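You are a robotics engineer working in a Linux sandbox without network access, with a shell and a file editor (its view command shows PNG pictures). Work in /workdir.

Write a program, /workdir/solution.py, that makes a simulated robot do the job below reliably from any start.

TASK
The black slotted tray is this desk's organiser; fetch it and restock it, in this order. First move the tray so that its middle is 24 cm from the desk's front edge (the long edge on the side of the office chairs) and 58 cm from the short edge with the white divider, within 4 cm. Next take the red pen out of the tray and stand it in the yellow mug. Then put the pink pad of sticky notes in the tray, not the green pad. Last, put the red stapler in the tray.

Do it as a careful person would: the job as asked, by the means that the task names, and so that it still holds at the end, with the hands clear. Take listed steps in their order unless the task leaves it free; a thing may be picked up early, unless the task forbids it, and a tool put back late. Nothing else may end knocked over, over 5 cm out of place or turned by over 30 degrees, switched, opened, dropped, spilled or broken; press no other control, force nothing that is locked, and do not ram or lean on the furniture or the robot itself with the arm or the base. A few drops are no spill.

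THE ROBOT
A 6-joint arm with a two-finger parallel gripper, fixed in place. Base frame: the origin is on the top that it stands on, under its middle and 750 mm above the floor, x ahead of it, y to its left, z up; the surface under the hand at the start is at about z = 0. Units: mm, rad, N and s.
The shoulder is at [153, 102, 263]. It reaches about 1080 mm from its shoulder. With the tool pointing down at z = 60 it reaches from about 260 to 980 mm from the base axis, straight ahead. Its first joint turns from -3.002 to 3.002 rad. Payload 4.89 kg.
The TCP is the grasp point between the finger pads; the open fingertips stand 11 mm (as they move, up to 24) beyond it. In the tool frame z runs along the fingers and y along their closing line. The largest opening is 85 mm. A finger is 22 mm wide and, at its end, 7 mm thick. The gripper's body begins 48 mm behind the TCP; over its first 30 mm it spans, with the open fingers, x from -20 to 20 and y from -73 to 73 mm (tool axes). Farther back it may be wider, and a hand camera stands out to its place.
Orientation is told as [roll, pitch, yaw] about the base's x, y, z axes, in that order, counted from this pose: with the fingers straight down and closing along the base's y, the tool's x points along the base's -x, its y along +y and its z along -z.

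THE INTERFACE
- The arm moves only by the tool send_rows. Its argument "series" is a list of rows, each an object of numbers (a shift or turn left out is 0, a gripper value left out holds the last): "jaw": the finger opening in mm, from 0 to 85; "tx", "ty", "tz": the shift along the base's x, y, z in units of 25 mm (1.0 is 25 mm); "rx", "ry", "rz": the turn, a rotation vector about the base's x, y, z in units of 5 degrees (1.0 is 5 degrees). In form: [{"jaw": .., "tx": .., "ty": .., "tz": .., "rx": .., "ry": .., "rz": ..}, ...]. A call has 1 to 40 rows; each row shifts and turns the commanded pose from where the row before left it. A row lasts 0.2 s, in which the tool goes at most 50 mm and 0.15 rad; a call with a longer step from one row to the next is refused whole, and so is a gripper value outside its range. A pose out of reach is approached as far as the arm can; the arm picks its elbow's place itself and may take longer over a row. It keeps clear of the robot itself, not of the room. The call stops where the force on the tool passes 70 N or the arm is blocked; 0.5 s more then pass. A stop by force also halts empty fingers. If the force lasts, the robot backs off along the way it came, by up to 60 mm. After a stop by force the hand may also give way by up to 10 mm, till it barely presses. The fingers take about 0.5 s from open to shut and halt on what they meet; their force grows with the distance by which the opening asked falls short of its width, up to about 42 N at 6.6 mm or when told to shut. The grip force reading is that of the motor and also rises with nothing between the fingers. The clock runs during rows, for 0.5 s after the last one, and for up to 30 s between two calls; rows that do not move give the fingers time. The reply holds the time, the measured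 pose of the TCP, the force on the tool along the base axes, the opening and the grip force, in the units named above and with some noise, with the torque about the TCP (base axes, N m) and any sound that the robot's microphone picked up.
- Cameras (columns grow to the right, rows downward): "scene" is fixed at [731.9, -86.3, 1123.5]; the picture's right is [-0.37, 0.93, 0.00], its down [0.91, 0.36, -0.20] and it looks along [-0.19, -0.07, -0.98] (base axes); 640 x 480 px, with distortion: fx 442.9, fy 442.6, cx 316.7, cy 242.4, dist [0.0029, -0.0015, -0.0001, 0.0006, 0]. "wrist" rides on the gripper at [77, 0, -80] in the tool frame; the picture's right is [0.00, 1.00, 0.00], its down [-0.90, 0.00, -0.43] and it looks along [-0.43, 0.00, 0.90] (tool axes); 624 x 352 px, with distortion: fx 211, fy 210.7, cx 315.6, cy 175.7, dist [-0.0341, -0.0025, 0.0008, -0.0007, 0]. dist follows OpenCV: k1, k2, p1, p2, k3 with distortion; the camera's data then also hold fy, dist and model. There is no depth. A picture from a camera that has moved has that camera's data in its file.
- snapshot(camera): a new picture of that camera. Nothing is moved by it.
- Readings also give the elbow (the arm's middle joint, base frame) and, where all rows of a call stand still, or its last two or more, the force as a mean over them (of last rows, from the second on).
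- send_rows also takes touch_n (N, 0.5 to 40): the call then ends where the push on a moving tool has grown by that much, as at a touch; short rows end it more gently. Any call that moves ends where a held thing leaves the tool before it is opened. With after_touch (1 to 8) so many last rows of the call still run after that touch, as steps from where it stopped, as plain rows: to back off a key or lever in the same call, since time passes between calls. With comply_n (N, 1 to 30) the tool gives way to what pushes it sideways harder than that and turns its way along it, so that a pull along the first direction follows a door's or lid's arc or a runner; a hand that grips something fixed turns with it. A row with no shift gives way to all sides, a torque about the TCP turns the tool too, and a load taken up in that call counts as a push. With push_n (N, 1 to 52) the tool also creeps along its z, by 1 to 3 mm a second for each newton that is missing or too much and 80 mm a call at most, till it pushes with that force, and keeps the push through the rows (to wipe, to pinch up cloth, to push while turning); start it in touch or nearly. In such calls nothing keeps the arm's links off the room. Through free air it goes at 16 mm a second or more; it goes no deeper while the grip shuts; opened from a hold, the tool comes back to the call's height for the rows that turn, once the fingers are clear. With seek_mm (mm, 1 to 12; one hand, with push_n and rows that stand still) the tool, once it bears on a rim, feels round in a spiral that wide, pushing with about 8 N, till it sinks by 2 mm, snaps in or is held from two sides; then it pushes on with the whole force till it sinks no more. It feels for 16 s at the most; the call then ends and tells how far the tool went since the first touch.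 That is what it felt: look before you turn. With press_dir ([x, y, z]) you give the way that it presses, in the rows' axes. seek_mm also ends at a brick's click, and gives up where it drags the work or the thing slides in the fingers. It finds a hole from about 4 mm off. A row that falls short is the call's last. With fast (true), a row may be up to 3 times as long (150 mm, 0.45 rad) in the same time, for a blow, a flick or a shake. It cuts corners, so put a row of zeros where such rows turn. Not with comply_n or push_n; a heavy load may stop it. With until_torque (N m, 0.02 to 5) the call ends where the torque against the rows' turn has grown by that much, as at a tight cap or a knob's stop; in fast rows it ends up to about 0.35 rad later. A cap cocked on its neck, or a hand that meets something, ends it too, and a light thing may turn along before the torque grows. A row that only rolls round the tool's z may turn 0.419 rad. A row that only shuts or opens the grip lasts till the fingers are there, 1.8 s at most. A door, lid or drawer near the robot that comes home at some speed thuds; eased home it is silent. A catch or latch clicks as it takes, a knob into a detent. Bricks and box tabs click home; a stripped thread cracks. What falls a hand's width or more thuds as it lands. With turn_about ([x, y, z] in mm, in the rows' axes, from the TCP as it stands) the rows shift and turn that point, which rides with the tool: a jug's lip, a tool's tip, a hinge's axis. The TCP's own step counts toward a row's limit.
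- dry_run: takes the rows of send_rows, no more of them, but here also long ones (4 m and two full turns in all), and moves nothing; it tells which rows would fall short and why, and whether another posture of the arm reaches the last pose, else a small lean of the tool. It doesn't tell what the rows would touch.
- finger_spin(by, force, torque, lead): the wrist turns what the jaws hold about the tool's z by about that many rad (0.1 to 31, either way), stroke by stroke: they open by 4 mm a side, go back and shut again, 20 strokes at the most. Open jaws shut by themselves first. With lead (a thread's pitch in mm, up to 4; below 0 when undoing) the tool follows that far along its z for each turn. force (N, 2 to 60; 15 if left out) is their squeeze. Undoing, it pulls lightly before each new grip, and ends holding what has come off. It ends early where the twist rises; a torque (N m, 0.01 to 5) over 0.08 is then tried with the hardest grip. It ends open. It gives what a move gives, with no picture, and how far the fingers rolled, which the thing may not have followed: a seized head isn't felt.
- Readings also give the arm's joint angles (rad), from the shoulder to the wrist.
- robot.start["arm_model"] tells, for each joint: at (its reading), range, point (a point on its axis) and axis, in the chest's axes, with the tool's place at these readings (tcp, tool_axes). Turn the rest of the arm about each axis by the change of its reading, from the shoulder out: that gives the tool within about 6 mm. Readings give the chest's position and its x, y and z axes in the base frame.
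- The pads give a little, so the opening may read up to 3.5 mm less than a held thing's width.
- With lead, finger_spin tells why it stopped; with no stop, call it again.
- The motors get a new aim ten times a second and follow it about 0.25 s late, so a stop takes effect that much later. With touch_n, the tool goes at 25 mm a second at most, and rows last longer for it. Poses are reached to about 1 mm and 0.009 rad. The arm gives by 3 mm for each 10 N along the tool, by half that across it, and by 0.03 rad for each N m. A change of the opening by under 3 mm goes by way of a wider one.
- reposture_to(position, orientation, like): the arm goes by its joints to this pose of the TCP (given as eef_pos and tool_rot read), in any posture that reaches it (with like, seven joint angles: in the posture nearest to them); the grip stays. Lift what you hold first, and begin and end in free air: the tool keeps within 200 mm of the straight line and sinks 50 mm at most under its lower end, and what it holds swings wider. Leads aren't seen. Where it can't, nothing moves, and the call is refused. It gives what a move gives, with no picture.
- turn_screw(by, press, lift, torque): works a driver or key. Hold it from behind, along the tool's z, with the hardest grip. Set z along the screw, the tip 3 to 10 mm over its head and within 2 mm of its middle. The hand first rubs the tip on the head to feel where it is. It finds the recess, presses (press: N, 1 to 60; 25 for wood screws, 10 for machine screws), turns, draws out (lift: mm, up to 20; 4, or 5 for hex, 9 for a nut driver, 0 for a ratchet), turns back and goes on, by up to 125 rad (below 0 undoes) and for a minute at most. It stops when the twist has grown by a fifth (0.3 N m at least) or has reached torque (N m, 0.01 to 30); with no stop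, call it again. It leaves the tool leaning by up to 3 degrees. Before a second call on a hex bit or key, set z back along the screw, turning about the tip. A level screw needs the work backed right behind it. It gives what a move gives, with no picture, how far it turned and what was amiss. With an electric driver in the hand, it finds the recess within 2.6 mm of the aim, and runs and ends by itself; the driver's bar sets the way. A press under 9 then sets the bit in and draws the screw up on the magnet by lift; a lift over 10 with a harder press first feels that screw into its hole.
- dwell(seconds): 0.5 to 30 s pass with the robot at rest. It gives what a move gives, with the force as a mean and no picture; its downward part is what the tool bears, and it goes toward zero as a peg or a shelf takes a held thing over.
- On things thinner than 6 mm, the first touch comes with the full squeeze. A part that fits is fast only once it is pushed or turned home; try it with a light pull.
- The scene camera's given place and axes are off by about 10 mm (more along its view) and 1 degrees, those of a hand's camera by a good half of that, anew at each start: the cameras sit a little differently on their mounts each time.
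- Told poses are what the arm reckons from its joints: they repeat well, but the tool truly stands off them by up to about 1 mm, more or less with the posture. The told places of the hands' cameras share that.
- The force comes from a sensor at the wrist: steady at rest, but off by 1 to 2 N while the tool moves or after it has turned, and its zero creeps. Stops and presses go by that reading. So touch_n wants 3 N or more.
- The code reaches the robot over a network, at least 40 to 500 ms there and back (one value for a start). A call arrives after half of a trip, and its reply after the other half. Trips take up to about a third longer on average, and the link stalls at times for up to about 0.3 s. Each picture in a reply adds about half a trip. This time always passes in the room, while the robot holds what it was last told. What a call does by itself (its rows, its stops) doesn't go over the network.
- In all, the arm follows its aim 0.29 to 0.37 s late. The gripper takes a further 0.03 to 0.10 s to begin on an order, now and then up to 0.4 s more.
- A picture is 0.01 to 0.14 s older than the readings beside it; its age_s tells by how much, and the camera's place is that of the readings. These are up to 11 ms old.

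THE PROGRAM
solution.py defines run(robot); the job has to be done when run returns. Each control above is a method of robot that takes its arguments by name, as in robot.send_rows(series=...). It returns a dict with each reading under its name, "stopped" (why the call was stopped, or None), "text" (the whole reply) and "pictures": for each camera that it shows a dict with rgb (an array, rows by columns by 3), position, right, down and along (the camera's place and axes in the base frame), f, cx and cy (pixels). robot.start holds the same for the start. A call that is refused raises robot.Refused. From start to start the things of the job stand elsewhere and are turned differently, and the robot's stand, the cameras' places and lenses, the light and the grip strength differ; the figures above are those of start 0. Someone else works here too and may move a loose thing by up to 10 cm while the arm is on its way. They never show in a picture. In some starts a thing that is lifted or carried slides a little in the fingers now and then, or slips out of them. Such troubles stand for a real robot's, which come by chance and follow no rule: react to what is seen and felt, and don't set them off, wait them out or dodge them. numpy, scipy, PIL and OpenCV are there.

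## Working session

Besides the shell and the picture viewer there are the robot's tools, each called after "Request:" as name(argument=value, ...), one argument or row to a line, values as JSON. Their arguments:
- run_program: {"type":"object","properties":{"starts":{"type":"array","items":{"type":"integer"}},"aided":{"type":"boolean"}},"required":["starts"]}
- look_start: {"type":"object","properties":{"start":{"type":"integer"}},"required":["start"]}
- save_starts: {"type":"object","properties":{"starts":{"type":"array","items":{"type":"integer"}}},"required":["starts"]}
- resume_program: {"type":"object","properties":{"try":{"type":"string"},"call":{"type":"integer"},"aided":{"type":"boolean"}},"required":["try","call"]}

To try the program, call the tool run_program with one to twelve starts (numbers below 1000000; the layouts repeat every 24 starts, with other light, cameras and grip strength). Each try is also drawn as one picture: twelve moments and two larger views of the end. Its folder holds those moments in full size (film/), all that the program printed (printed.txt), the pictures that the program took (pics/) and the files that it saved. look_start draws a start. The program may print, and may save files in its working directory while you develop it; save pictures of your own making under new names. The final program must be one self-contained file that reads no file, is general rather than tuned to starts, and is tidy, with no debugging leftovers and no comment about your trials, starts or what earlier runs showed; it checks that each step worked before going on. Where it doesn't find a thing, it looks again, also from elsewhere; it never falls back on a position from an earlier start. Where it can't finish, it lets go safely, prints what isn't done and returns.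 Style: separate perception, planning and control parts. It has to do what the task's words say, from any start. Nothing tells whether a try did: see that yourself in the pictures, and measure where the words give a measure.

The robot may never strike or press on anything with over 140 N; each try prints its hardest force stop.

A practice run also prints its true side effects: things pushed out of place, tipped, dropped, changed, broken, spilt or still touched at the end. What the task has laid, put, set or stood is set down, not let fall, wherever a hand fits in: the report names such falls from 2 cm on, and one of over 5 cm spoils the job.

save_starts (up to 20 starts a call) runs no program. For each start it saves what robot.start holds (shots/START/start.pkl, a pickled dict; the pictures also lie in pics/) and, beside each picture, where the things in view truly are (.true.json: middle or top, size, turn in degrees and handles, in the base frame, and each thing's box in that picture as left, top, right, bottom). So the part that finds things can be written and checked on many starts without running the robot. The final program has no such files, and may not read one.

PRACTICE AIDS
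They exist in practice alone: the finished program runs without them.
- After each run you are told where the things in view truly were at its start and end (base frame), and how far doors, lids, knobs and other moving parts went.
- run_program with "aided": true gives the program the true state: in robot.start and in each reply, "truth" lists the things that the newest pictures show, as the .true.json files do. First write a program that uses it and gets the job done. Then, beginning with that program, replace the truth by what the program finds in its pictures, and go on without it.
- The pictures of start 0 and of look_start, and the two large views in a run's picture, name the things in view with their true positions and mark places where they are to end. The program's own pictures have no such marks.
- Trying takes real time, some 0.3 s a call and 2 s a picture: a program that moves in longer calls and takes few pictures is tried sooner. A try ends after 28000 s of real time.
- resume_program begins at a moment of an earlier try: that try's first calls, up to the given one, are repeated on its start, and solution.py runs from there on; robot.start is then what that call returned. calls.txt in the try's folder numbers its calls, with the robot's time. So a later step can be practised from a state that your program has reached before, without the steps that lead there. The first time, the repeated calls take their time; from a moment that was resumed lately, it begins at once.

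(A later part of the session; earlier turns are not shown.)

```bash
cd /workdir && ls && wc -l src/*.py && cat build.sh && cat src/a_head.py
```

```text
build.sh
dev.py
ed.py
ev
exp
gauge.py
grid.py
lg
mont.py
o.py
pics
pl_all.py
plan.py
ptest.py
rec.py
runs
shots
solution.py
src
start0
tmp
tr.py
traytest.py
viz.py
  199 src/a_head.py
  662 src/b_perception.py
  480 src/c_planning.py
  104 src/d_control.py
  426 src/e_job.py
   75 src/z_dev.py
 1946 total
cd /workdir; cat src/[a-e]_*.py > solution.py; [ "$1" = final ] || cat src/z_dev.py $2 >> solution.py; python3 -c "import ast;ast.parse(open('solution.py').read())"
"""Fetch the desk's black tray and restock it.

The tray is carried to its measured place, the red pen goes from it into the yellow
mug, then the pink pad and the red stapler are set into it.

Parts: geometry, things, perception, planning, control, job.
Lengths are in mm and angles in degrees; a pose is a 4 x 4 matrix in the base frame.
"""
import copy
import heapq
import itertools
from collections import namedtuple
from functools import lru_cache

import cv2
import numpy as np
from scipy import ndimage
from scipy.optimize import least_squares
from scipy.spatial.transform import Rotation

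FROM_FRONT_EDGE = 240.0
FROM_DIVIDER_EDGE = 580.0
PLACE_TOLERANCE = 40.0


# ======================================================================================
# Geometry
# ======================================================================================

UP = np.array([0.0, 0.0, 1.0])
TOOL_DOWN = np.diag([-1.0, 1.0, -1.0, 1.0])


def pose(x=0.0, y=0.0, z=0.0, yaw=0.0, pitch=0.0, roll=0.0):
    frame = np.eye(4)
    frame[:3, :3] = Rotation.from_euler("xyz", [roll, pitch, yaw], degrees=True).as_matrix()
    frame[:3, 3] = x, y, z
    return frame


def tool_pose(place, yaw=0.0, pitch=0.0, roll=0.0, point=(0.0, 0.0, 0.0)):
    """The pose of a tool, turned from straight down, that has its `point` at `place`."""
    return pose(*place, yaw, pitch, roll) @ TOOL_DOWN @ pose(*-np.asarray(point, float))


def shifted(frame, by):
    moved = frame.copy()
    moved[:3, 3] += by
    return moved


def to_world(frame, points):
    return np.asarray(points, float) @ frame[:3, :3].T + frame[:3, 3]


def to_local(frame, points):
    return (np.asarray(points, float) - frame[:3, 3]) @ frame[:3, :3]


def yaw_of(frame):
    return np.degrees(np.arctan2(frame[1, 0], frame[0, 0]))


def wrapped(angle):
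    return (angle + 180.0) % 360.0 - 180.0


def apart(first, second):
    """The level distance between two poses."""
    return float(np.linalg.norm(first[:2, 3] - second[:2, 3]))


def lowest(frame, points):
    return to_world(frame, points)[:, 2].min()


def at_height(frame, points, z):
    """The pose shifted up or down so that the lowest of its points is at z."""
    return shifted(frame, (z - lowest(frame, points)) * UP)


def both_ways(*values):
    return [0] + [sign * value for value in values for sign in (1, -1)]


def corners(box):
    """The corners of a box, which is given as its x, y and z ranges."""
    return np.array(list(itertools.product(*box)), float)


def surface_points(boxes, spacing):
    clouds = []
    for box in boxes:
        ticks = [np.linspace(a, b, int(np.ceil(abs(b - a) / spacing)) + 1) for a, b in box]
        grid = np.stack(np.meshgrid(*ticks, indexing="ij"), -1)
        shell = np.ones(grid.shape[:3], bool)
        shell[1:-1, 1:-1, 1:-1] = False
        clouds.append(grid[shell])
    return np.concatenate(clouds)


# ======================================================================================
# Things: the shapes of the hand and of what is on the desk
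# ======================================================================================

# A thing's frame has its origin under its middle and x along its length. `outline` holds
# the convex parts that show in `colour`; `boxes` enclose all of it.
Shape = namedtuple("Shape", "colour outline boxes")

TRAY_HALF_LENGTH, TRAY_HALF_WIDTH, TRAY_HEIGHT, TRAY_FLOOR = 172.5, 127.5, 65.0, 4.0
TRAY_WALL, TRAY_DRAFT = 3.0, 3.0
PAD_SIDE, PAD_HEIGHT = 76.0, 10.0
PEN_LENGTH, PEN_RADIUS = 142.0, 5.0
PEN_BARREL = (-62.5, 19.5)
MUG_RADIUS, MUG_HEIGHT, MUG_FLOOR = 41.0, 95.0, 5.0
STAPLER_WIDTH = 38.0
STAPLER_BASE = [[(-73, 73), (-18, 18), (0, 5)], [(-65, -45), (-15, 15), (5, 33)]]
HATCH_WIDTH, HATCH_HEIGHT = 150.0, 70.0
CAMERA_IN_TOOL = (77.0, 0.0, -80.0)
CAMERA_TILT = 25.5


def tray_shape():
    """x points to the open end."""
    a, b, h = TRAY_HALF_LENGTH, TRAY_HALF_WIDTH, TRAY_HEIGHT
    foot = np.array([1 - 3.5 / a, 1 - 3.5 / b, 0.0])
    rim = np.array([(a, b - 26, h), (a, b, h), (-a, b, h), (-a, -b, h), (a, -b, h), (a, 26 - b, h)])
    walls = [np.array([p, q, p * foot, q * foot]) for p, q in zip(rim, rim[1:])]
    floor = corners([(3.5 - a, a - 3.5), (3.5 - b, b - 3.5), (0, 8)])
    boxes = [[(-a, 6 - a), (-b, b), (0, h)], [(a - 8, a), (-b, b), (0, 12)]]
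    for side in (-1, 1):
        boxes.append([(-a, a), sorted((side * b, side * (b - 6))), (0, h)])
        boxes.append([(a - 7, a), sorted((side * b, side * (b - 30))), (0, h)])
    return Shape("black", walls + [floor], boxes)


def pad_shape(colour):
    box = [(-PAD_SIDE / 2, PAD_SIDE / 2)] * 2 + [(0, PAD_HEIGHT)]
    return Shape(colour, [corners(box)], [box])


def pen_shape(colour, ends):
    """x points to the tip; the colour shows between `ends`."""
    turn = np.linspace(0, 2 * np.pi, 12, endpoint=False)
    barrel = [(x, PEN_RADIUS * np.cos(t), PEN_RADIUS * (1 + np.sin(t)))
              for x in ends for t in turn]
    box = [(-PEN_LENGTH / 2, PEN_LENGTH / 2), (-PEN_RADIUS, PEN_RADIUS), (0, 2 * PEN_RADIUS)]
    return Shape(colour, [np.array(barrel)], [box])


def mug_shape():
    """The origin is under the cup's axis, and x points to the handle."""
    turn = np.linspace(0, 2 * np.pi, 28, endpoint=False)
    cup = [(radius * np.cos(t), radius * np.sin(t), z)
           for radius, z in ((MUG_RADIUS - 3, 2.0), (MUG_RADIUS, MUG_HEIGHT)) for t in turn]
    boxes = [[(-a, a), (-b, b), (0, MUG_HEIGHT)] for a, b in ((41, 17), (32, 32), (17, 41))]
    return Shape("yellow", [np.array(cup)], boxes + [[(39, 77), (-8, 8), (15, 86)]])


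def stapler_shape():
    """x points from the hinge to the mouth; only the cap is red."""
    sections = [(-71, 12, 27, 42.5), (-63.5, 17.5, 29, 44.5), (0, 15, 38, 61), (49, 18, 48.5, 61),
                (68, 13, 49, 56)]
    cap = [(x, side * width, z) for x, half, low, high in sections for side in (-1, 1)
           for width, z in ((half, low), (half, high - 7), (half - 11.5, high))]
    steps = [(-75, -50, 47), (-50, -25, 53), (-25, 0, 58), (0, 75, 62)]
    half = STAPLER_WIDTH / 2
    return Shape("red", [np.array(cap)], [[(a, b), (-half, half), (0, h)] for a, b, h in steps])


SHAPES = {"tray": tray_shape(), "pink pad": pad_shape("pink"), "green pad": pad_shape("green"),
          "mug": mug_shape(), "stapler": stapler_shape(), "pen": pen_shape("red", PEN_BARREL),
          "black pen": pen_shape("black", (-64, 62))}


def fingertip(gap):
    """How far the fingertips stand beyond the TCP at this opening."""
    return float(np.interp(gap, [10, 25, 40, 60, 76, 85], [24.4, 24.1, 22.7, 19.2, 14.7, 11.1]))


def finger_boxes(gap):
    """The two fingers with their links, in the tool frame."""
    tip, half = fingertip(gap), gap / 2
    knee = min(half + 31, 73)
    one = [[(-11, 11), (half, half + 7), (tip - 7, tip)],
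           [(-11, 11), (half, half + 13), (tip - 38, tip - 7)],
           [(-14, 14), (half, half + 22), (tip - 46, tip - 38)],
           [(-19, 19), (half * 0.6, knee), (tip - 58, tip - 46)],
           [(-20, 20), (half * 0.3, 0.8 * knee + 14.6), (tip - 68, tip - 58)],
           [(-20, 20), (half * 0.3, (knee + 73) / 2), (-60, tip - 68)]]
    return one + [[x, (-y[1], -y[0]), z] for x, y, z in one]


ROBOT_STAND = [(-151, 151), (-215, 129), (0, 100)]
HAND_BODY = [[(-20, 20), (-42, 42), (-60, -48)],
             [(-20, 20), (-73, 73), (-100, -60)],
             [(-38, 38), (-38, 38), (-210, -100)],
             [(-57, -30), (-18, 18), (-124, -79)],
             [(38, 100), (-18, 18), (-124, -79)]]
```

```bash
cd /workdir && cat src/b_perception.py
```

```text
# ======================================================================================
# Perception
# ======================================================================================

Sighting = namedtuple("Sighting", "pose match visible distance")
Edges = namedtuple("Edges", "view points normals pixels")

# Origin at the corner of the front edge and the divider's edge; x runs along the front
# edge and y towards the back. The open cable hatch at the back begins at x = `hatch`.
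Desk = namedtuple("Desk", "frame depth hatch")


class View:
    """A picture freed of lens distortion, with its camera and its colour maps.

    Colours are taken relative to `white`, the colour of the desk top in this camera.
    """

    def __init__(self, picture, white=None, tool=None, gap=85.0, mount=np.eye(4)):
        rgb = np.asarray(picture["rgb"], np.float32)
        height, width = rgb.shape[:2]
        lens = np.array([[picture["f"], 0, picture["cx"]],
                         [0, picture.get("fy", picture["f"]), picture["cy"]], [0, 0, 1.0]])
        border = np.array([0, 0] if tool is None else [40, 12])
        self.lens = lens.copy()
        self.lens[:2, 2] += border
        size = tuple(int(n) for n in (width, height) + 2 * border)
        u, v = cv2.initUndistortRectifyMap(lens, np.array(picture.get("dist", np.zeros(5)), float),
                                           None, self.lens, size, cv2.CV_32FC1)
        self.framed = (u > 1) & (u < width - 2) & (v > 1) & (v < height - 2)
        self.told = np.eye(4)
        self.told[:3] = np.array([picture[k] for k in ("right", "down", "along", "position")]).T
        self.tool, self.gap = tool, gap
        self.remount(mount)
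        rgb = cv2.GaussianBlur(cv2.remap(rgb, u, v, cv2.INTER_LINEAR), (0, 0), 0.6)
        self.white = desk_colour(rgb[self.valid]) if white is None else white
        self.rgb = rgb / self.white.astype(np.float32)
        r, g, b = cv2.split(self.rgb)
        self.light = (r + g + b) / 3
        self.redness = (r - g) / (r + g + 0.1)
        self.yellowness = (g - b) / (g + b + 0.1)

    def remount(self, mount):
        """Corrects the camera's told pose, and marks what the fingers hide."""
        self.camera = self.told @ mount
        self.valid = self.framed
        if self.tool is not None:
            boxes = finger_boxes(self.gap) + [HAND_BODY[0], [(-20, 20), (-73, 73), (-75, -58)]]
            hidden = self.draw([corners(box) for box in boxes], self.tool)
            self.valid = self.framed & ~grown(hidden, 4)

    def without(self, region):
        """The same view with a region left out of account."""
        rest = copy.copy(self)
        rest.valid = self.valid & ~region
        return rest

    def project(self, points, camera=None):
        local = to_local(self.camera if camera is None else camera, points)
        flat = local[..., :2] / np.maximum(local[..., 2:], 5.0)
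        return flat * np.diag(self.lens)[:2] + self.lens[:2, 2]

    def rays(self, pixels):
        flat = (np.asarray(pixels, float) - self.lens[:2, 2]) / np.diag(self.lens)[:2]
        return flat @ self.camera[:3, :2].T + self.camera[:3, 2]

    def on_level(self, pixels, z):
        """Where the rays of these pixels cross the height z."""
        rays, eye = self.rays(pixels), self.camera[:3, 3]
        return eye + rays * (z - eye[2]) / np.minimum(rays[..., 2:], -1e-3)

    def draw(self, parts, frame):
        """The silhouette of convex parts at a pose."""
        canvas = np.zeros(self.framed.shape, np.uint8)
        for part in parts:
            points = to_world(frame, part)
            if to_local(self.camera, points)[:, 2].max() > 5:
                hull = cv2.convexHull(np.round(self.project(points) * 8).astype(np.int32))
                cv2.fillConvexPoly(canvas, hull, 1, shift=3)
        return canvas > 0

    def strength(self, colour):
        """A map that is about 1 on this colour and about 0 on the desk."""
        if colour == "black":
            return np.clip(1.5 - 1.6 * self.light, 0, 1)
        source, full = {"pink": (self.redness - self.yellowness, 0.24),
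                        "green": (self.yellowness - self.redness, 0.24),
                        "red": (self.redness, 0.36),
                        "yellow": (self.yellowness, 0.5)}[colour]
        return np.clip(source / full, -0.2, 1.2)

    def mask(self, colour):
        return self.coloured(colour) & self.valid

    def coloured(self, colour):
        light, red, yellow = self.light, self.redness, self.yellowness
        if colour == "black":
            found = light < 0.5
        elif colour == "pink":
            found = (red > 0.07) & (red < 0.27) & (yellow < -0.045) & (light > 0.4)
        elif colour == "green":
            found = (red < -0.06) & (yellow > 0.04) & (light > 0.35)
        elif colour == "red":
            found = (red > 0.16) & (red + 1.3 * np.minimum(yellow, 0) > 0.12) & (yellow < 0.25)
        else:
            found = (yellow > 0.3) & (red > -0.02) & (red < 0.22) & (light > 0.15)
        return found


def desk_colour(pixels):
    """The commonest colour among the bright, greyish pixels."""
    pixels = pixels[::5]
    total = pixels.sum(1)
    bright = pixels[(total > 0.65 * np.percentile(total, 95)) & (pixels.min(1) > 0.22 * total)]
    tint = np.log(bright[:, [0, 2]] / bright[:, [1]])
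    votes, reds, blues = np.histogram2d(*tint.T, bins=60, range=[(-0.6, 0.6)] * 2)
    i, j = np.unravel_index(ndimage.gaussian_filter(votes, 1).argmax(), votes.shape)
    near = np.linalg.norm(tint - (reds[i] + 0.01, blues[j] + 0.01), axis=1) < 0.06
    return np.median(bright[near], axis=0)


def grown(mask, pixels):
    return cv2.dilate(mask.astype(np.uint8), np.ones((2 * pixels + 1,) * 2, np.uint8)) > 0


def around(mask):
    return grown(mask, 3 + int(0.1 * np.sqrt(mask.sum())))


def overlap(first, second):
    return (first & second).sum() / max((first | second).sum(), 1)


def sample(image, pixels):
    """Values of a map at a two-dimensional array of pixel places; 0 outside it."""
    pixels = np.clip(pixels, -1e4, 1e4).astype(np.float32)
    return cv2.remap(image.astype(np.float32), pixels[..., 0], pixels[..., 1], cv2.INTER_LINEAR)


def level_grid(frame, xs, ys, z=0.0):
    x, y = np.meshgrid(xs, ys)
    return to_world(frame, np.stack([x, y, np.full(x.shape, z)], -1))


def blobs(mask, least):
    """The pixel places of each patch of a mask, the largest first; small gaps are bridged."""
    labels = cv2.connectedComponents(grown(mask, 2).astype(np.uint8))[1] * mask
    sizes = np.bincount(labels.ravel())[1:]
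    return [np.argwhere(labels == k + 1)[:, ::-1]
            for k in np.argsort(-sizes)[:12] if sizes[k] >= least]


def enclosing_rectangle(points):
    """Pose, length and width of the smallest level rectangle round some points."""
    centre, (a, b), angle = cv2.minAreaRect(points[:, :2].astype(np.float32))
    return pose(*centre, yaw=angle if a >= b else angle + 90), max(a, b), min(a, b)


def line_through(points):
    """A level frame whose x axis runs along most of these points."""
    flat = points[:, :2].astype(np.float32)
    dx, dy, x, y = cv2.fitLine(flat, cv2.DIST_HUBER, 0, 0.01, 0.001).ravel()
    return pose(x, y, yaw=np.degrees(np.arctan2(dy, dx)))


def on_desk(desk, points, inset=0.0):
    """Which points lie over the desk top, off the robot's stand and near enough to matter."""
    local = to_local(desk.frame, points)
    flat, (low, high) = np.asarray(points)[..., :2], np.transpose(ROBOT_STAND[:2])
    return ((local[..., 0] > inset) & (local[..., 1] > inset) & (local[..., 1] < desk.depth - inset)
            & ((flat < low) | (flat > high)).any(-1) & (np.linalg.norm(flat, axis=-1) < 1300))


# ---- Fitting outlines -----------------------------------------------------------------

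def find_edges(view, shape, frame, reach):
    """Pairs points of the shape's outline with the colour edges within `reach` pixels."""
    points, normals = [], []
    for part in shape.outline:
        flat = view.project(to_world(frame, part))
        hull = cv2.convexHull(flat.astype(np.float32), returnPoints=False).ravel()
        for i, j in zip(hull, np.roll(hull, -1)):
            side = flat[j] - flat[i]
            length = np.linalg.norm(side)
            if length > 0.5:
                count = int(np.clip(length / 3, 1, 40))
                share = (np.arange(count)[:, None] + 0.5) / count
                normal = np.array([side[1], -side[0]]) / length
                normal *= np.copysign(1, normal @ (flat[i] - flat.mean(0)))
                points.append(part[i] + share * (part[j] - part[i]))
                normals.append(np.tile(normal, (count, 1)))
    points, normals = np.concatenate(points), np.concatenate(normals)
    start = view.project(to_world(frame, points))
    steps = np.arange(-reach - 2, reach + 2.1, 0.5)
    lines = start[:, None] + steps[:, None] * normals[:, None]
    fall = -2 * ndimage.gaussian_filter1d(sample(view.strength(shape.colour), lines), 1.6, order=1)
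    fall *= ndimage.minimum_filter1d(sample(view.valid, lines), 9) > 0.99
    best = (fall * (1 - 0.4 * np.abs(steps) / reach))[:, 4:-4].argmax(1) + 4
    before, peak, after = (fall[np.arange(len(best)), best + k] for k in (-1, 0, 1))
    finer = np.clip(0.5 * (after - before) / np.maximum(2 * peak - before - after, 1e-6), -1, 1)
    outer = sample(view.draw(shape.outline, frame), (start + 2.5 * normals)[None])[0] < 0.5
    keep = outer & (np.minimum(before, after) > 0.05)
    pixels = start + (steps[best] + 0.5 * finer)[:, None] * normals
    return Edges(view, points[keep], normals[keep], pixels[keep])


def edge_errors(edges, frame, camera=None):
    seen = edges.view.project(to_world(frame, edges.points), camera)
    return ((edges.pixels - seen) * edges.normals).sum(1)


def slid(frame, change):
    """A pose shifted along the level and turned about the upright through its origin."""
    moved = pose(yaw=change[2]) @ frame
    moved[:3, 3] = frame[:3, 3] + (change[0], change[1], 0.0)
    return moved


def fit(view, shape, frame, reaches=(14, 7, 3)):
    """Slides a shape on its level until its outline lies on the picture's edges."""
    for reach in reaches:
        edges = find_edges(view, shape, frame, reach)
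        if len(edges.points) < 8:
            break

        def errors(change):
            misses = (edge_errors(edges, slid(frame, change)) - change[3]) * 4 / reach
            softened = np.sign(misses) * np.sqrt(np.log1p(misses ** 2)) * reach / 4
            return np.r_[softened, change * (0.25, 0.25, 0.25, 4.0)]

        frame = slid(frame, least_squares(errors, np.zeros(4), max_nfev=15).x)
    return frame


def mug_mouth(view, mug):
    cup = SHAPES["mug"].outline[0]
    return view.draw([cup[cup[:, 2] == MUG_HEIGHT] * (0.97, 0.97, 1)], mug)


def coloured_part(view, shape, frame):
    """Where a shape at this pose shows its colour; the mug is white inside."""
    drawn = view.draw(shape.outline, frame)
    return drawn & ~mug_mouth(view, frame) if shape is SHAPES["mug"] else drawn


def dark_border_share(view, drawn):
    """How much of a silhouette's border is darker inside than outside; glare within is no matter."""
    reach = 1 + int(np.sqrt(drawn.sum()) / 45)
    border = drawn & grown(~drawn, 1) & ~grown(~view.valid, reach)
    inside = ndimage.minimum_filter(np.where(drawn, view.light, 1.0), 2 * reach + 1)
    outside = ndimage.maximum_filter(np.where(drawn, 0.0, view.light), 2 * reach + 1)
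    border &= outside > 0.4
    return (border & (inside < 0.6 * outside - 0.03)).sum() / max(border.sum(), 1)


def judge(view, shape, frame):
    """How well a shape at this pose agrees with the picture, and how much of it shows."""
    drawn = coloured_part(view, shape, frame)
    shown = drawn & view.valid
    probes = view.project(to_world(frame, np.concatenate(shape.outline)))
    framed = sample(view.framed, probes[None]).mean()
    match = overlap(shown, view.mask(shape.colour) & around(drawn))
    if shape is SHAPES["tray"]:
        match = 0.35 * match + 0.65 * dark_border_share(view, drawn)
    return Sighting(frame, match, framed * shown.sum() / max(drawn.sum(), 1),
                    np.linalg.norm(frame[:3, 3] - view.camera[:3, 3]))


def calibrate(sightings):
    """The error of the hand camera's mount, from pads that were seen from several sides.

    `sightings` maps a pad's name to its (view, pose) pairs. Gives the correction and the
    error that is left, in pixels.
    """
    frames = {name: seen[-1][1] for name, seen in sightings.items()}
    spread = np.array([6, 6, 6, 0.7, 0.7, 0.7, 0.5])

    def frame_of(name, values):
        k = 7 + 3 * list(frames).index(name)
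        return slid(frames[name], values[k:k + 3])

    def errors(values):
        mount = pose(*values[:6])
        return np.concatenate([edge_errors(edges, frame_of(name, values), edges.view.told @ mount)
                               - values[6] for name, edges in pairs] + [values[:7] / spread])

    def squared_up(frame, like):
        return frame @ pose(yaw=90 * round(wrapped(yaw_of(like) - yaw_of(frame)) / 90))

    values = np.zeros(7 + 3 * len(frames))
    pairs = [(name, find_edges(view, SHAPES[name], squared_up(frame, frames[name]), 4))
             for name, seen in sightings.items() for view, frame in seen]
    values = least_squares(errors, values, loss="soft_l1").x
    values = least_squares(errors, values, loss="cauchy", f_scale=0.7).x
    return pose(*values[:6]), float(np.percentile(np.abs(errors(values)), 85))


# ---- Finding things -------------------------------------------------------------------

def blob_guesses(view, desk, colour, z, lengths, widths):
    """Poses of the patches of a colour that have about the right size."""
    for pixels in blobs(view.mask(colour), 14):
        frame, length, width = enclosing_rectangle(view.on_level(pixels, z))
        if (lengths[0] < length < lengths[1] and widths[0] < width < widths[1]
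                and on_desk(desk, frame[:3, 3], -40)):
            yield frame


def pad_guesses(view, desk, shape):
    return list(blob_guesses(view, desk, shape.colour, PAD_HEIGHT, (50, 125), (35, 105)))


def stapler_guesses(view, desk, shape):
    return [frame @ pose(yaw=turn) for turn in (0, 180)
            for frame in blob_guesses(view, desk, shape.colour, 42, (80, 210), (22, 90))]


def pen_guesses(view, desk, shape):
    """Red patches that are mostly one thin line; a reflection may cling to it."""
    guesses = []
    for pixels in blobs(view.mask(shape.colour), 14):
        points = view.on_level(pixels, 8)
        frame = line_through(points)
        core = points[np.abs(to_local(frame, points)[:, 1]) < 8]
        if len(core) > 0.7 * len(points) and on_desk(desk, frame[:3, 3], -40):
            first, last = np.percentile(to_local(frame, core)[:, 0], (1, 99))
            if 45 < last - first < 115:
                guesses.append(frame @ pose(x=(first + last) / 2 - np.mean(PEN_BARREL)))
    return guesses
< truncated lines 332-348 >
...+ h + 80, x:x + w + 80],
                                          wall[y:y + h, x:x + w].astype(np.float32), cv2.TM_CCORR)
                middle = view.project((place[0], place[1], MUG_HEIGHT * 0.7))
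                place = view.on_level(middle + cv2.minMaxLoc(score)[3] - 40, MUG_HEIGHT * 0.7)
        if on_desk(desk, place):
            guesses.append(pose(*place[:2]))
    return guesses


def tray_guesses(view, desk, shape):
    """Where a dark rectangle of the tray's size shows with bright desk round it."""
    grid = level_grid(desk.frame, np.arange(0, 1400, 6.0), np.arange(0, desk.depth, 6.0), 35.0)
    pixels = view.project(grid)
    dark = sample(np.where(view.light < 0.6, 1.0, -1.0) * view.valid, pixels) * on_desk(desk, grid)
    y, x = 6.0 * np.mgrid[-45:46, -45:46]
    best = (0.3, None)
    for yaw in range(0, 180, 6):
        c, s = np.cos(np.radians(yaw)), np.sin(np.radians(yaw))
        beyond = np.maximum(np.abs(x * c + y * s) - TRAY_HALF_LENGTH,
                            np.abs(y * c - x * s) - TRAY_HALF_WIDTH)
        inner, rim, outer = beyond < 0, (beyond < 5) & (beyond > -25), (beyond > 15) & (beyond < 45)
        kernel = (inner / inner.sum() + rim / rim.sum() - outer / outer.sum()) / 3
        score = cv2.filter2D(dark, -1, kernel.astype(np.float32), borderType=cv2.BORDER_CONSTANT)
        at = np.unravel_index(score.argmax(), score.shape)
        if score[at] > best[0]:
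            best = (score[at], pose(*grid[at][:2], yaw=yaw_of(desk.frame) + yaw))
    return [] if best[1] is None else [best[1], best[1] @ pose(yaw=180)]


GUESSES = {"tray": tray_guesses, "pink pad": pad_guesses, "green pad": pad_guesses,
           "mug": mug_guesses, "stapler": stapler_guesses, "pen": pen_guesses,
           "black pen": black_pen_guesses}


def turned_to_handle(view, mug):
    """The mug's sighting, turned so that x points to the handle; partial if that is hidden."""
    beside = view.valid & ~grown(view.draw(SHAPES["mug"].outline, mug.pose), 1)
    evidence = np.where(view.mask("yellow"), 1.0, -0.6) * beside
    handle = [(40 + 32 * np.cos(t), y, 53 + 28 * np.sin(t))
              for t in np.radians(np.linspace(-80, 80, 17)) for y in (-4, 0, 4)]
    turns = [mug.pose @ pose(yaw=yaw) for yaw in range(0, 360, 4)]
    score = sample(evidence, np.array([view.project(to_world(t, handle)) for t in turns])).mean(1)
    score = ndimage.gaussian_filter1d(score, 1.5, mode="wrap")
    return mug._replace(pose=turns[int(score.argmax())],
                        visible=mug.visible if score.max() > 0.12 else min(mug.visible, 0.6))


def turned_to_tip(view, pen):
    """The pen's pose, turned end for end if its grip and tip show at the other end."""
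    def evidence(frame):
        along = np.arange(PEN_BARREL[1] + 14, PEN_LENGTH / 2 - 2, 1.0)
        strip = level_grid(frame, along, np.arange(-9, 9.1, 1.5), PEN_RADIUS)
        light = np.log(sample(view.light, view.project(strip)) + 0.05)
        seen = sample(view.valid, view.project(strip)).min(0) > 0.99
        ridge = np.abs(light[3:-3] - (light[0] + light[-1]) / 2).mean(0)
        ridge -= np.abs(light[0] - light[-1]) / 2
        return ridge[seen].mean() if seen.sum() > 8 else 0.06

    other = pen @ pose(x=sum(PEN_BARREL), yaw=180)
    return max((pen, other), key=evidence)


def match_with_base(view, stapler):
    """How well the whole stapler, with its black base, agrees with the picture."""
    drawn = view.draw(SHAPES["stapler"].outline + list(map(corners, STAPLER_BASE)), stapler)
    return overlap(drawn & view.valid, (view.mask("black") | view.mask("red")) & around(drawn))


def in_tray(tray, place, inset=0.0):
    x, y, _ = np.moveaxis(to_local(tray, place), -1, 0)
    return (np.abs(x) < TRAY_HALF_LENGTH - inset) & (np.abs(y) < TRAY_HALF_WIDTH - inset)


def find(view, desk, name, tray=None, visible=0.5):
    """The best sighting of a thing that rests on the desk or in the tray, or None."""
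    def merit(sighting):
        base_shows = name == "stapler" and sighting.pose[2, 3] == 0
        return sighting.match + (match_with_base(view, sighting.pose) if base_shows else 0)

    shape, sightings = SHAPES[name], []
    for guess in GUESSES[name](view, desk, shape):
        if tray is not None and name != "tray" and in_tray(tray, guess[:3, 3]):
            guess = shifted(guess, TRAY_FLOOR * UP)
        sightings.append(judge(view, shape, fit(view, shape, guess)))
    least = 0.45 if name in ("pen", "black pen", "mug") else 0.6
    best = max((s for s in sightings if s.match > least and s.visible > 0.3), key=merit, default=None)
    if best is None or best.visible < visible:
        return None
    if name == "mug":
        return turned_to_handle(view, best)
    return best._replace(pose=turned_to_tip(view, best.pose)) if name == "pen" else best


def confirm(view, name, frame):
    """The refined sighting of a thing close by, or None if it isn't where it was."""
    seen = judge(view, SHAPES[name], fit(view, SHAPES[name], frame, (10, 4)))
    ends = np.concatenate(SHAPES[name].outline)
    moved = np.linalg.norm(to_world(seen.pose, ends) - to_world(frame, ends), axis=1).max()
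    return seen if seen.match > 0.6 and moved < 11 else None


def pen_shows_in_mug(view, mug):
    red = view.mask("red") & mug_mouth(view, mug)
    pixel = np.linalg.norm(to_world(mug, MUG_HEIGHT * UP) - view.camera[:3, 3]) / view.lens[0, 0]
    return red.sum() * pixel ** 2 > 80


def pen_in_hand(view, held):
    """The pen's pose in the tool frame, from where its barrel's ends show, or None.

    Between the fingers it can only slide lengthwise and pivot about the grip.
    """
    along = np.arange(-130, 130, 0.5)
    strip = view.project(level_grid(view.tool @ held, along, np.arange(-6, 6.1, 1.0), PEN_RADIUS))
    red = (sample(view.redness, strip) > 0.2).sum(0) >= 3
    runs, count = ndimage.label(ndimage.binary_closing(red, np.ones(21)))
    if count == 0:
        return None
    run = np.flatnonzero(runs == np.bincount(runs)[1:].argmax() + 1)
    ends = strip[len(strip) // 2, run[[0, -1]]]
    grip = pose(0, 0, fingertip(2 * PEN_RADIUS) - PEN_RADIUS)

    def slipped(change):
        return grip @ pose(pitch=change[1]) @ np.linalg.inv(grip) @ held @ pose(x=change[0])

    def errors(change):
        barrel = to_world(view.tool @ slipped(change), [(x, 0, PEN_RADIUS) for x in PEN_BARREL])
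        return np.r_[(view.project(barrel) - ends)[:, 1], change * (0.1, 0.2)]

    result = least_squares(errors, np.zeros(2))
    return slipped(result.x) if np.abs(result.x).max() < 35 else None


def pen_sinkage(before, after, held):
    """How far the held pen's lowest point has sunk between two views of the hand camera."""
    poses = [pen_in_hand(view, held) for view in (before, after)]
    if any(frame is None for frame in poses):
        return np.inf
    first, second = (lowest(after.tool @ frame, corners(SHAPES["pen"].boxes[0])) for frame in poses)
    return first - second


def sinkage(before, after, name, frame):
    """How far a thing that moves with the hand has sunk between two views of the hand camera.

    It was at `frame` in the first; as it sinks, it shrinks towards the picture's middle.
    """
    shape = SHAPES[name]
    drawn = [before.draw(shape.outline, shifted(frame, -depth * UP)) for depth in range(0, 41, 8)]
    region = grown(np.any(drawn, axis=0), 12)
    offsets = [np.abs(np.nonzero(view.coloured(shape.colour) & region)[1] - view.lens[0, 2])
               for view in (before, after)]
    if len(offsets[0]) < 200:
        return 0.0
    if len(offsets[1]) < 0.2 * len(offsets[0]):
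        return np.inf
    below = before.camera[2, 3] - to_world(frame, shape.outline[0])[:, 2].mean()
    return below * (offsets[0].mean() / offsets[1].mean() - 1)


# ---- Measuring the desk ---------------------------------------------------------------

def floor_edge_points(view):
    """Level points where the bright top ends above the dark floor, with inward normals."""
    ticks = np.arange(-1300, 1300, 4.0)
    grid = level_grid(np.eye(4), ticks, ticks)
    pixels = view.project(grid)
    light, valid = sample(view.light, pixels), sample(view.valid, pixels) > 0.99
    valid &= np.linalg.norm(grid - view.camera[:3, 3], axis=-1) < 4.2 * view.lens[0, 0]
    smooth = cv2.GaussianBlur(light, (0, 0), 1.5)
    edge = cv2.Canny(np.clip(smooth * 200, 0, 255).astype(np.uint8), 40, 80, L2gradient=True)
    at = np.argwhere((edge > 0) & ~grown(~valid, 4))
    if len(at) == 0:
        return np.zeros((0, 2)), np.zeros((0, 2))
    slope = np.stack([cv2.Sobel(smooth, -1, 1 - k, k)[tuple(at.T)] for k in (0, 1)], -1)
    normals = slope / np.linalg.norm(slope, axis=1, keepdims=True)
    across = at[:, None, ::-1] + np.array([5, -5, -15, -25])[:, None] * normals[:, None]
    values = sample(np.where(valid, light, 0.0), across)
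    keep = (values[:, 0] > 0.5) & (values[:, 1:].max(1) < 0.48 * values[:, 0])
    return grid[tuple(at[keep].T)][:, :2], normals[keep]


def find_front_edge(views):
    """A frame on the desk's front edge, abreast of the robot's base, or None.

    The front edge is the longest straight drop to the floor that passes by the robot.
    """
    points, normals = (np.concatenate(x) for x in zip(*map(floor_edge_points, views)))
    best = np.zeros(len(points), bool)
    for angle in np.radians(np.arange(0, 360, 1.0)):
        inward = np.array([np.cos(angle), np.sin(angle)])
        offsets = points @ inward
        facing = (normals @ inward > 0.97) & (offsets < 100) & (offsets > -450)
        if facing.sum() > best.sum():
            votes, bins = np.histogram(offsets[facing], np.arange(-460, 110, 4.0))
            middle = bins[ndimage.uniform_filter1d(votes * 4, 4).argmax()]
            best = max(best, facing & (np.abs(offsets - middle) < 10), key=np.sum)
    if best.sum() < 70:
        return None
    edge = line_through(points[best])
    if edge[:2, 1] @ normals[best].mean(0) < 0:
        edge = edge @ pose(yaw=180)
    return edge @ pose(x=to_local(edge, np.zeros(3))[0])


def step_profile(view, grid):
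    """For each column of a level grid, how sharply the brightness steps there."""
    pixels = view.project(grid)
    blue = np.log(sample(view.rgb[..., 2] + view.light, pixels) + 0.1)
    valid = ndimage.minimum_filter1d(sample(view.valid, pixels), 25, axis=1) > 0.99
    fine, broad = (ndimage.gaussian_filter1d(blue, width, axis=1, order=1) for width in (2, 8))
    steps = np.ma.median(np.ma.array(fine - broad, mask=~valid), axis=0).filled(0.0)
    return np.abs(steps) * (valid.mean(0) > 0.3)


def find_step(views, frame, xs, ys):
    """The x of the sharpest straight step along y on which the views agree, or None."""
    profiles = np.array([step_profile(view, level_grid(frame, xs, ys)) for view in views])
    agreed = np.sort(ndimage.maximum_filter1d(profiles, 11, axis=1), axis=0)[-2]
    total = profiles.sum(0) * agreed
    best = int(total.argmax())
    return xs[best] if agreed[best] > 0.003 else None


def find_depth(views, front):
    """How far behind the front edge the white top ends."""
    ys = np.arange(300, 1300, 3.0)
    grid = level_grid(front, np.arange(0, 1200, 10.0), ys)
    white = seen = 0
    for view in views:
        plain = (view.light > 0.55) & (np.abs(view.yellowness) + np.abs(view.redness) < 0.1)
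        white += sample(plain & view.valid, view.project(grid)).sum(1)
        seen += sample(view.valid, view.project(grid)).sum(1)
    return float(ys[np.cumsum(white - 0.3 * seen).argmax()])


def find_hatch(views, frame, depth):
    """How far along the desk the dark opening of the cable hatch begins."""
    xs = np.arange(0, 1200, 5.0)
    grid = level_grid(frame, xs, np.arange(depth - HATCH_WIDTH - 20, depth - 70, 5.0))
    dark = sum(sample(view.mask("black"), view.project(grid)).sum(0) for view in views)
    seen = sum(sample(view.valid, view.project(grid)).sum(0) for view in views)
    return float(xs[np.cumsum(0.25 * seen - dark).argmax()])


def measure_desk(views):
    """The desk's frame and measures from views that show its edges, or None."""
    front = find_front_edge(views)
    if front is None:
        return None
    side = find_step(views, front, np.arange(-450, 0, 1.0), np.arange(380, 800, 6.0))
    if side is None:
        return None
    frame, depth = front @ pose(x=side), find_depth(views, front)
    return Desk(frame, depth, find_hatch(views, frame, depth))


class World:
    """What is known of the desk and of the things on it."""

    def __init__(self, desk):
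        self.desk = desk
        self.seen = {}
        self.pen_in_mug = False

    def __getitem__(self, name):
        return self.seen[name].pose

    def get(self, name):
        return self[name] if name in self.seen else None

    def expect(self, name, frame):
        """Notes where a thing should be, until it is seen again."""
        self.seen[name] = Sighting(frame, 0.0, 0.0, np.inf)

    def find(self, view, name, visible=0.5):
        if name in ("pen", "black pen") and "stapler" in self.seen:
            parts = map(corners, SHAPES["stapler"].boxes)
            view = view.without(grown(view.draw(parts, self["stapler"]), 4))
        if name == "black pen":
            view = view.without(grown(view.mask("red"), 4))
        return find(view, self.desk, name, self.get("tray"), visible)

    def notice(self, view, names):
        """Takes in those things that show clearly, if they are nearer than before or moved."""
        for name in names:
            new, old = self.find(view, name, 0.85), self.seen.get(name)
            if new is None:
                continue
            moved = (old and new.match > 0.7 and apart(new.pose, old.pose) > 5 + 0.04 * new.distance
                     and judge(view, SHAPES[name], old.pose).match < 0.7 * new.match)
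            if old is None or moved or new.distance < old.distance:
                self.seen[name] = new

    def moving_with(self, name):
        """The names of a thing and of all that is carried along with it."""
        if name != "tray":
            return [name]
        return [other for other in self.seen if in_tray(self["tray"], self[other][:3, 3])]

    def room(self):
        """The divider, the partition behind the desk, the hatch's flap and the robot's stand."""
        frame, depth, hatch = self.desk
        return [(frame, [(-60, 0), (100, depth), (0, 300)]),
                (frame, [(-500, 2000), (depth, depth + 100), (0, 900)]),
                (frame, [(hatch - 20, 2000), (depth - HATCH_WIDTH, depth), (0, HATCH_HEIGHT)]),
                (np.eye(4), ROBOT_STAND)]

    def obstacles(self, *without):
        """The room and the things, as (pose, box) pairs."""
        found = [(seen.pose, box) for name, seen in self.seen.items() if name not in without
                 for box in SHAPES[name].boxes]
        if self.pen_in_mug and "mug" in self.seen:
            found.append((self["mug"], [(-60, 60), (-60, 60), (MUG_HEIGHT, 150)]))
        return found + self.room()
```

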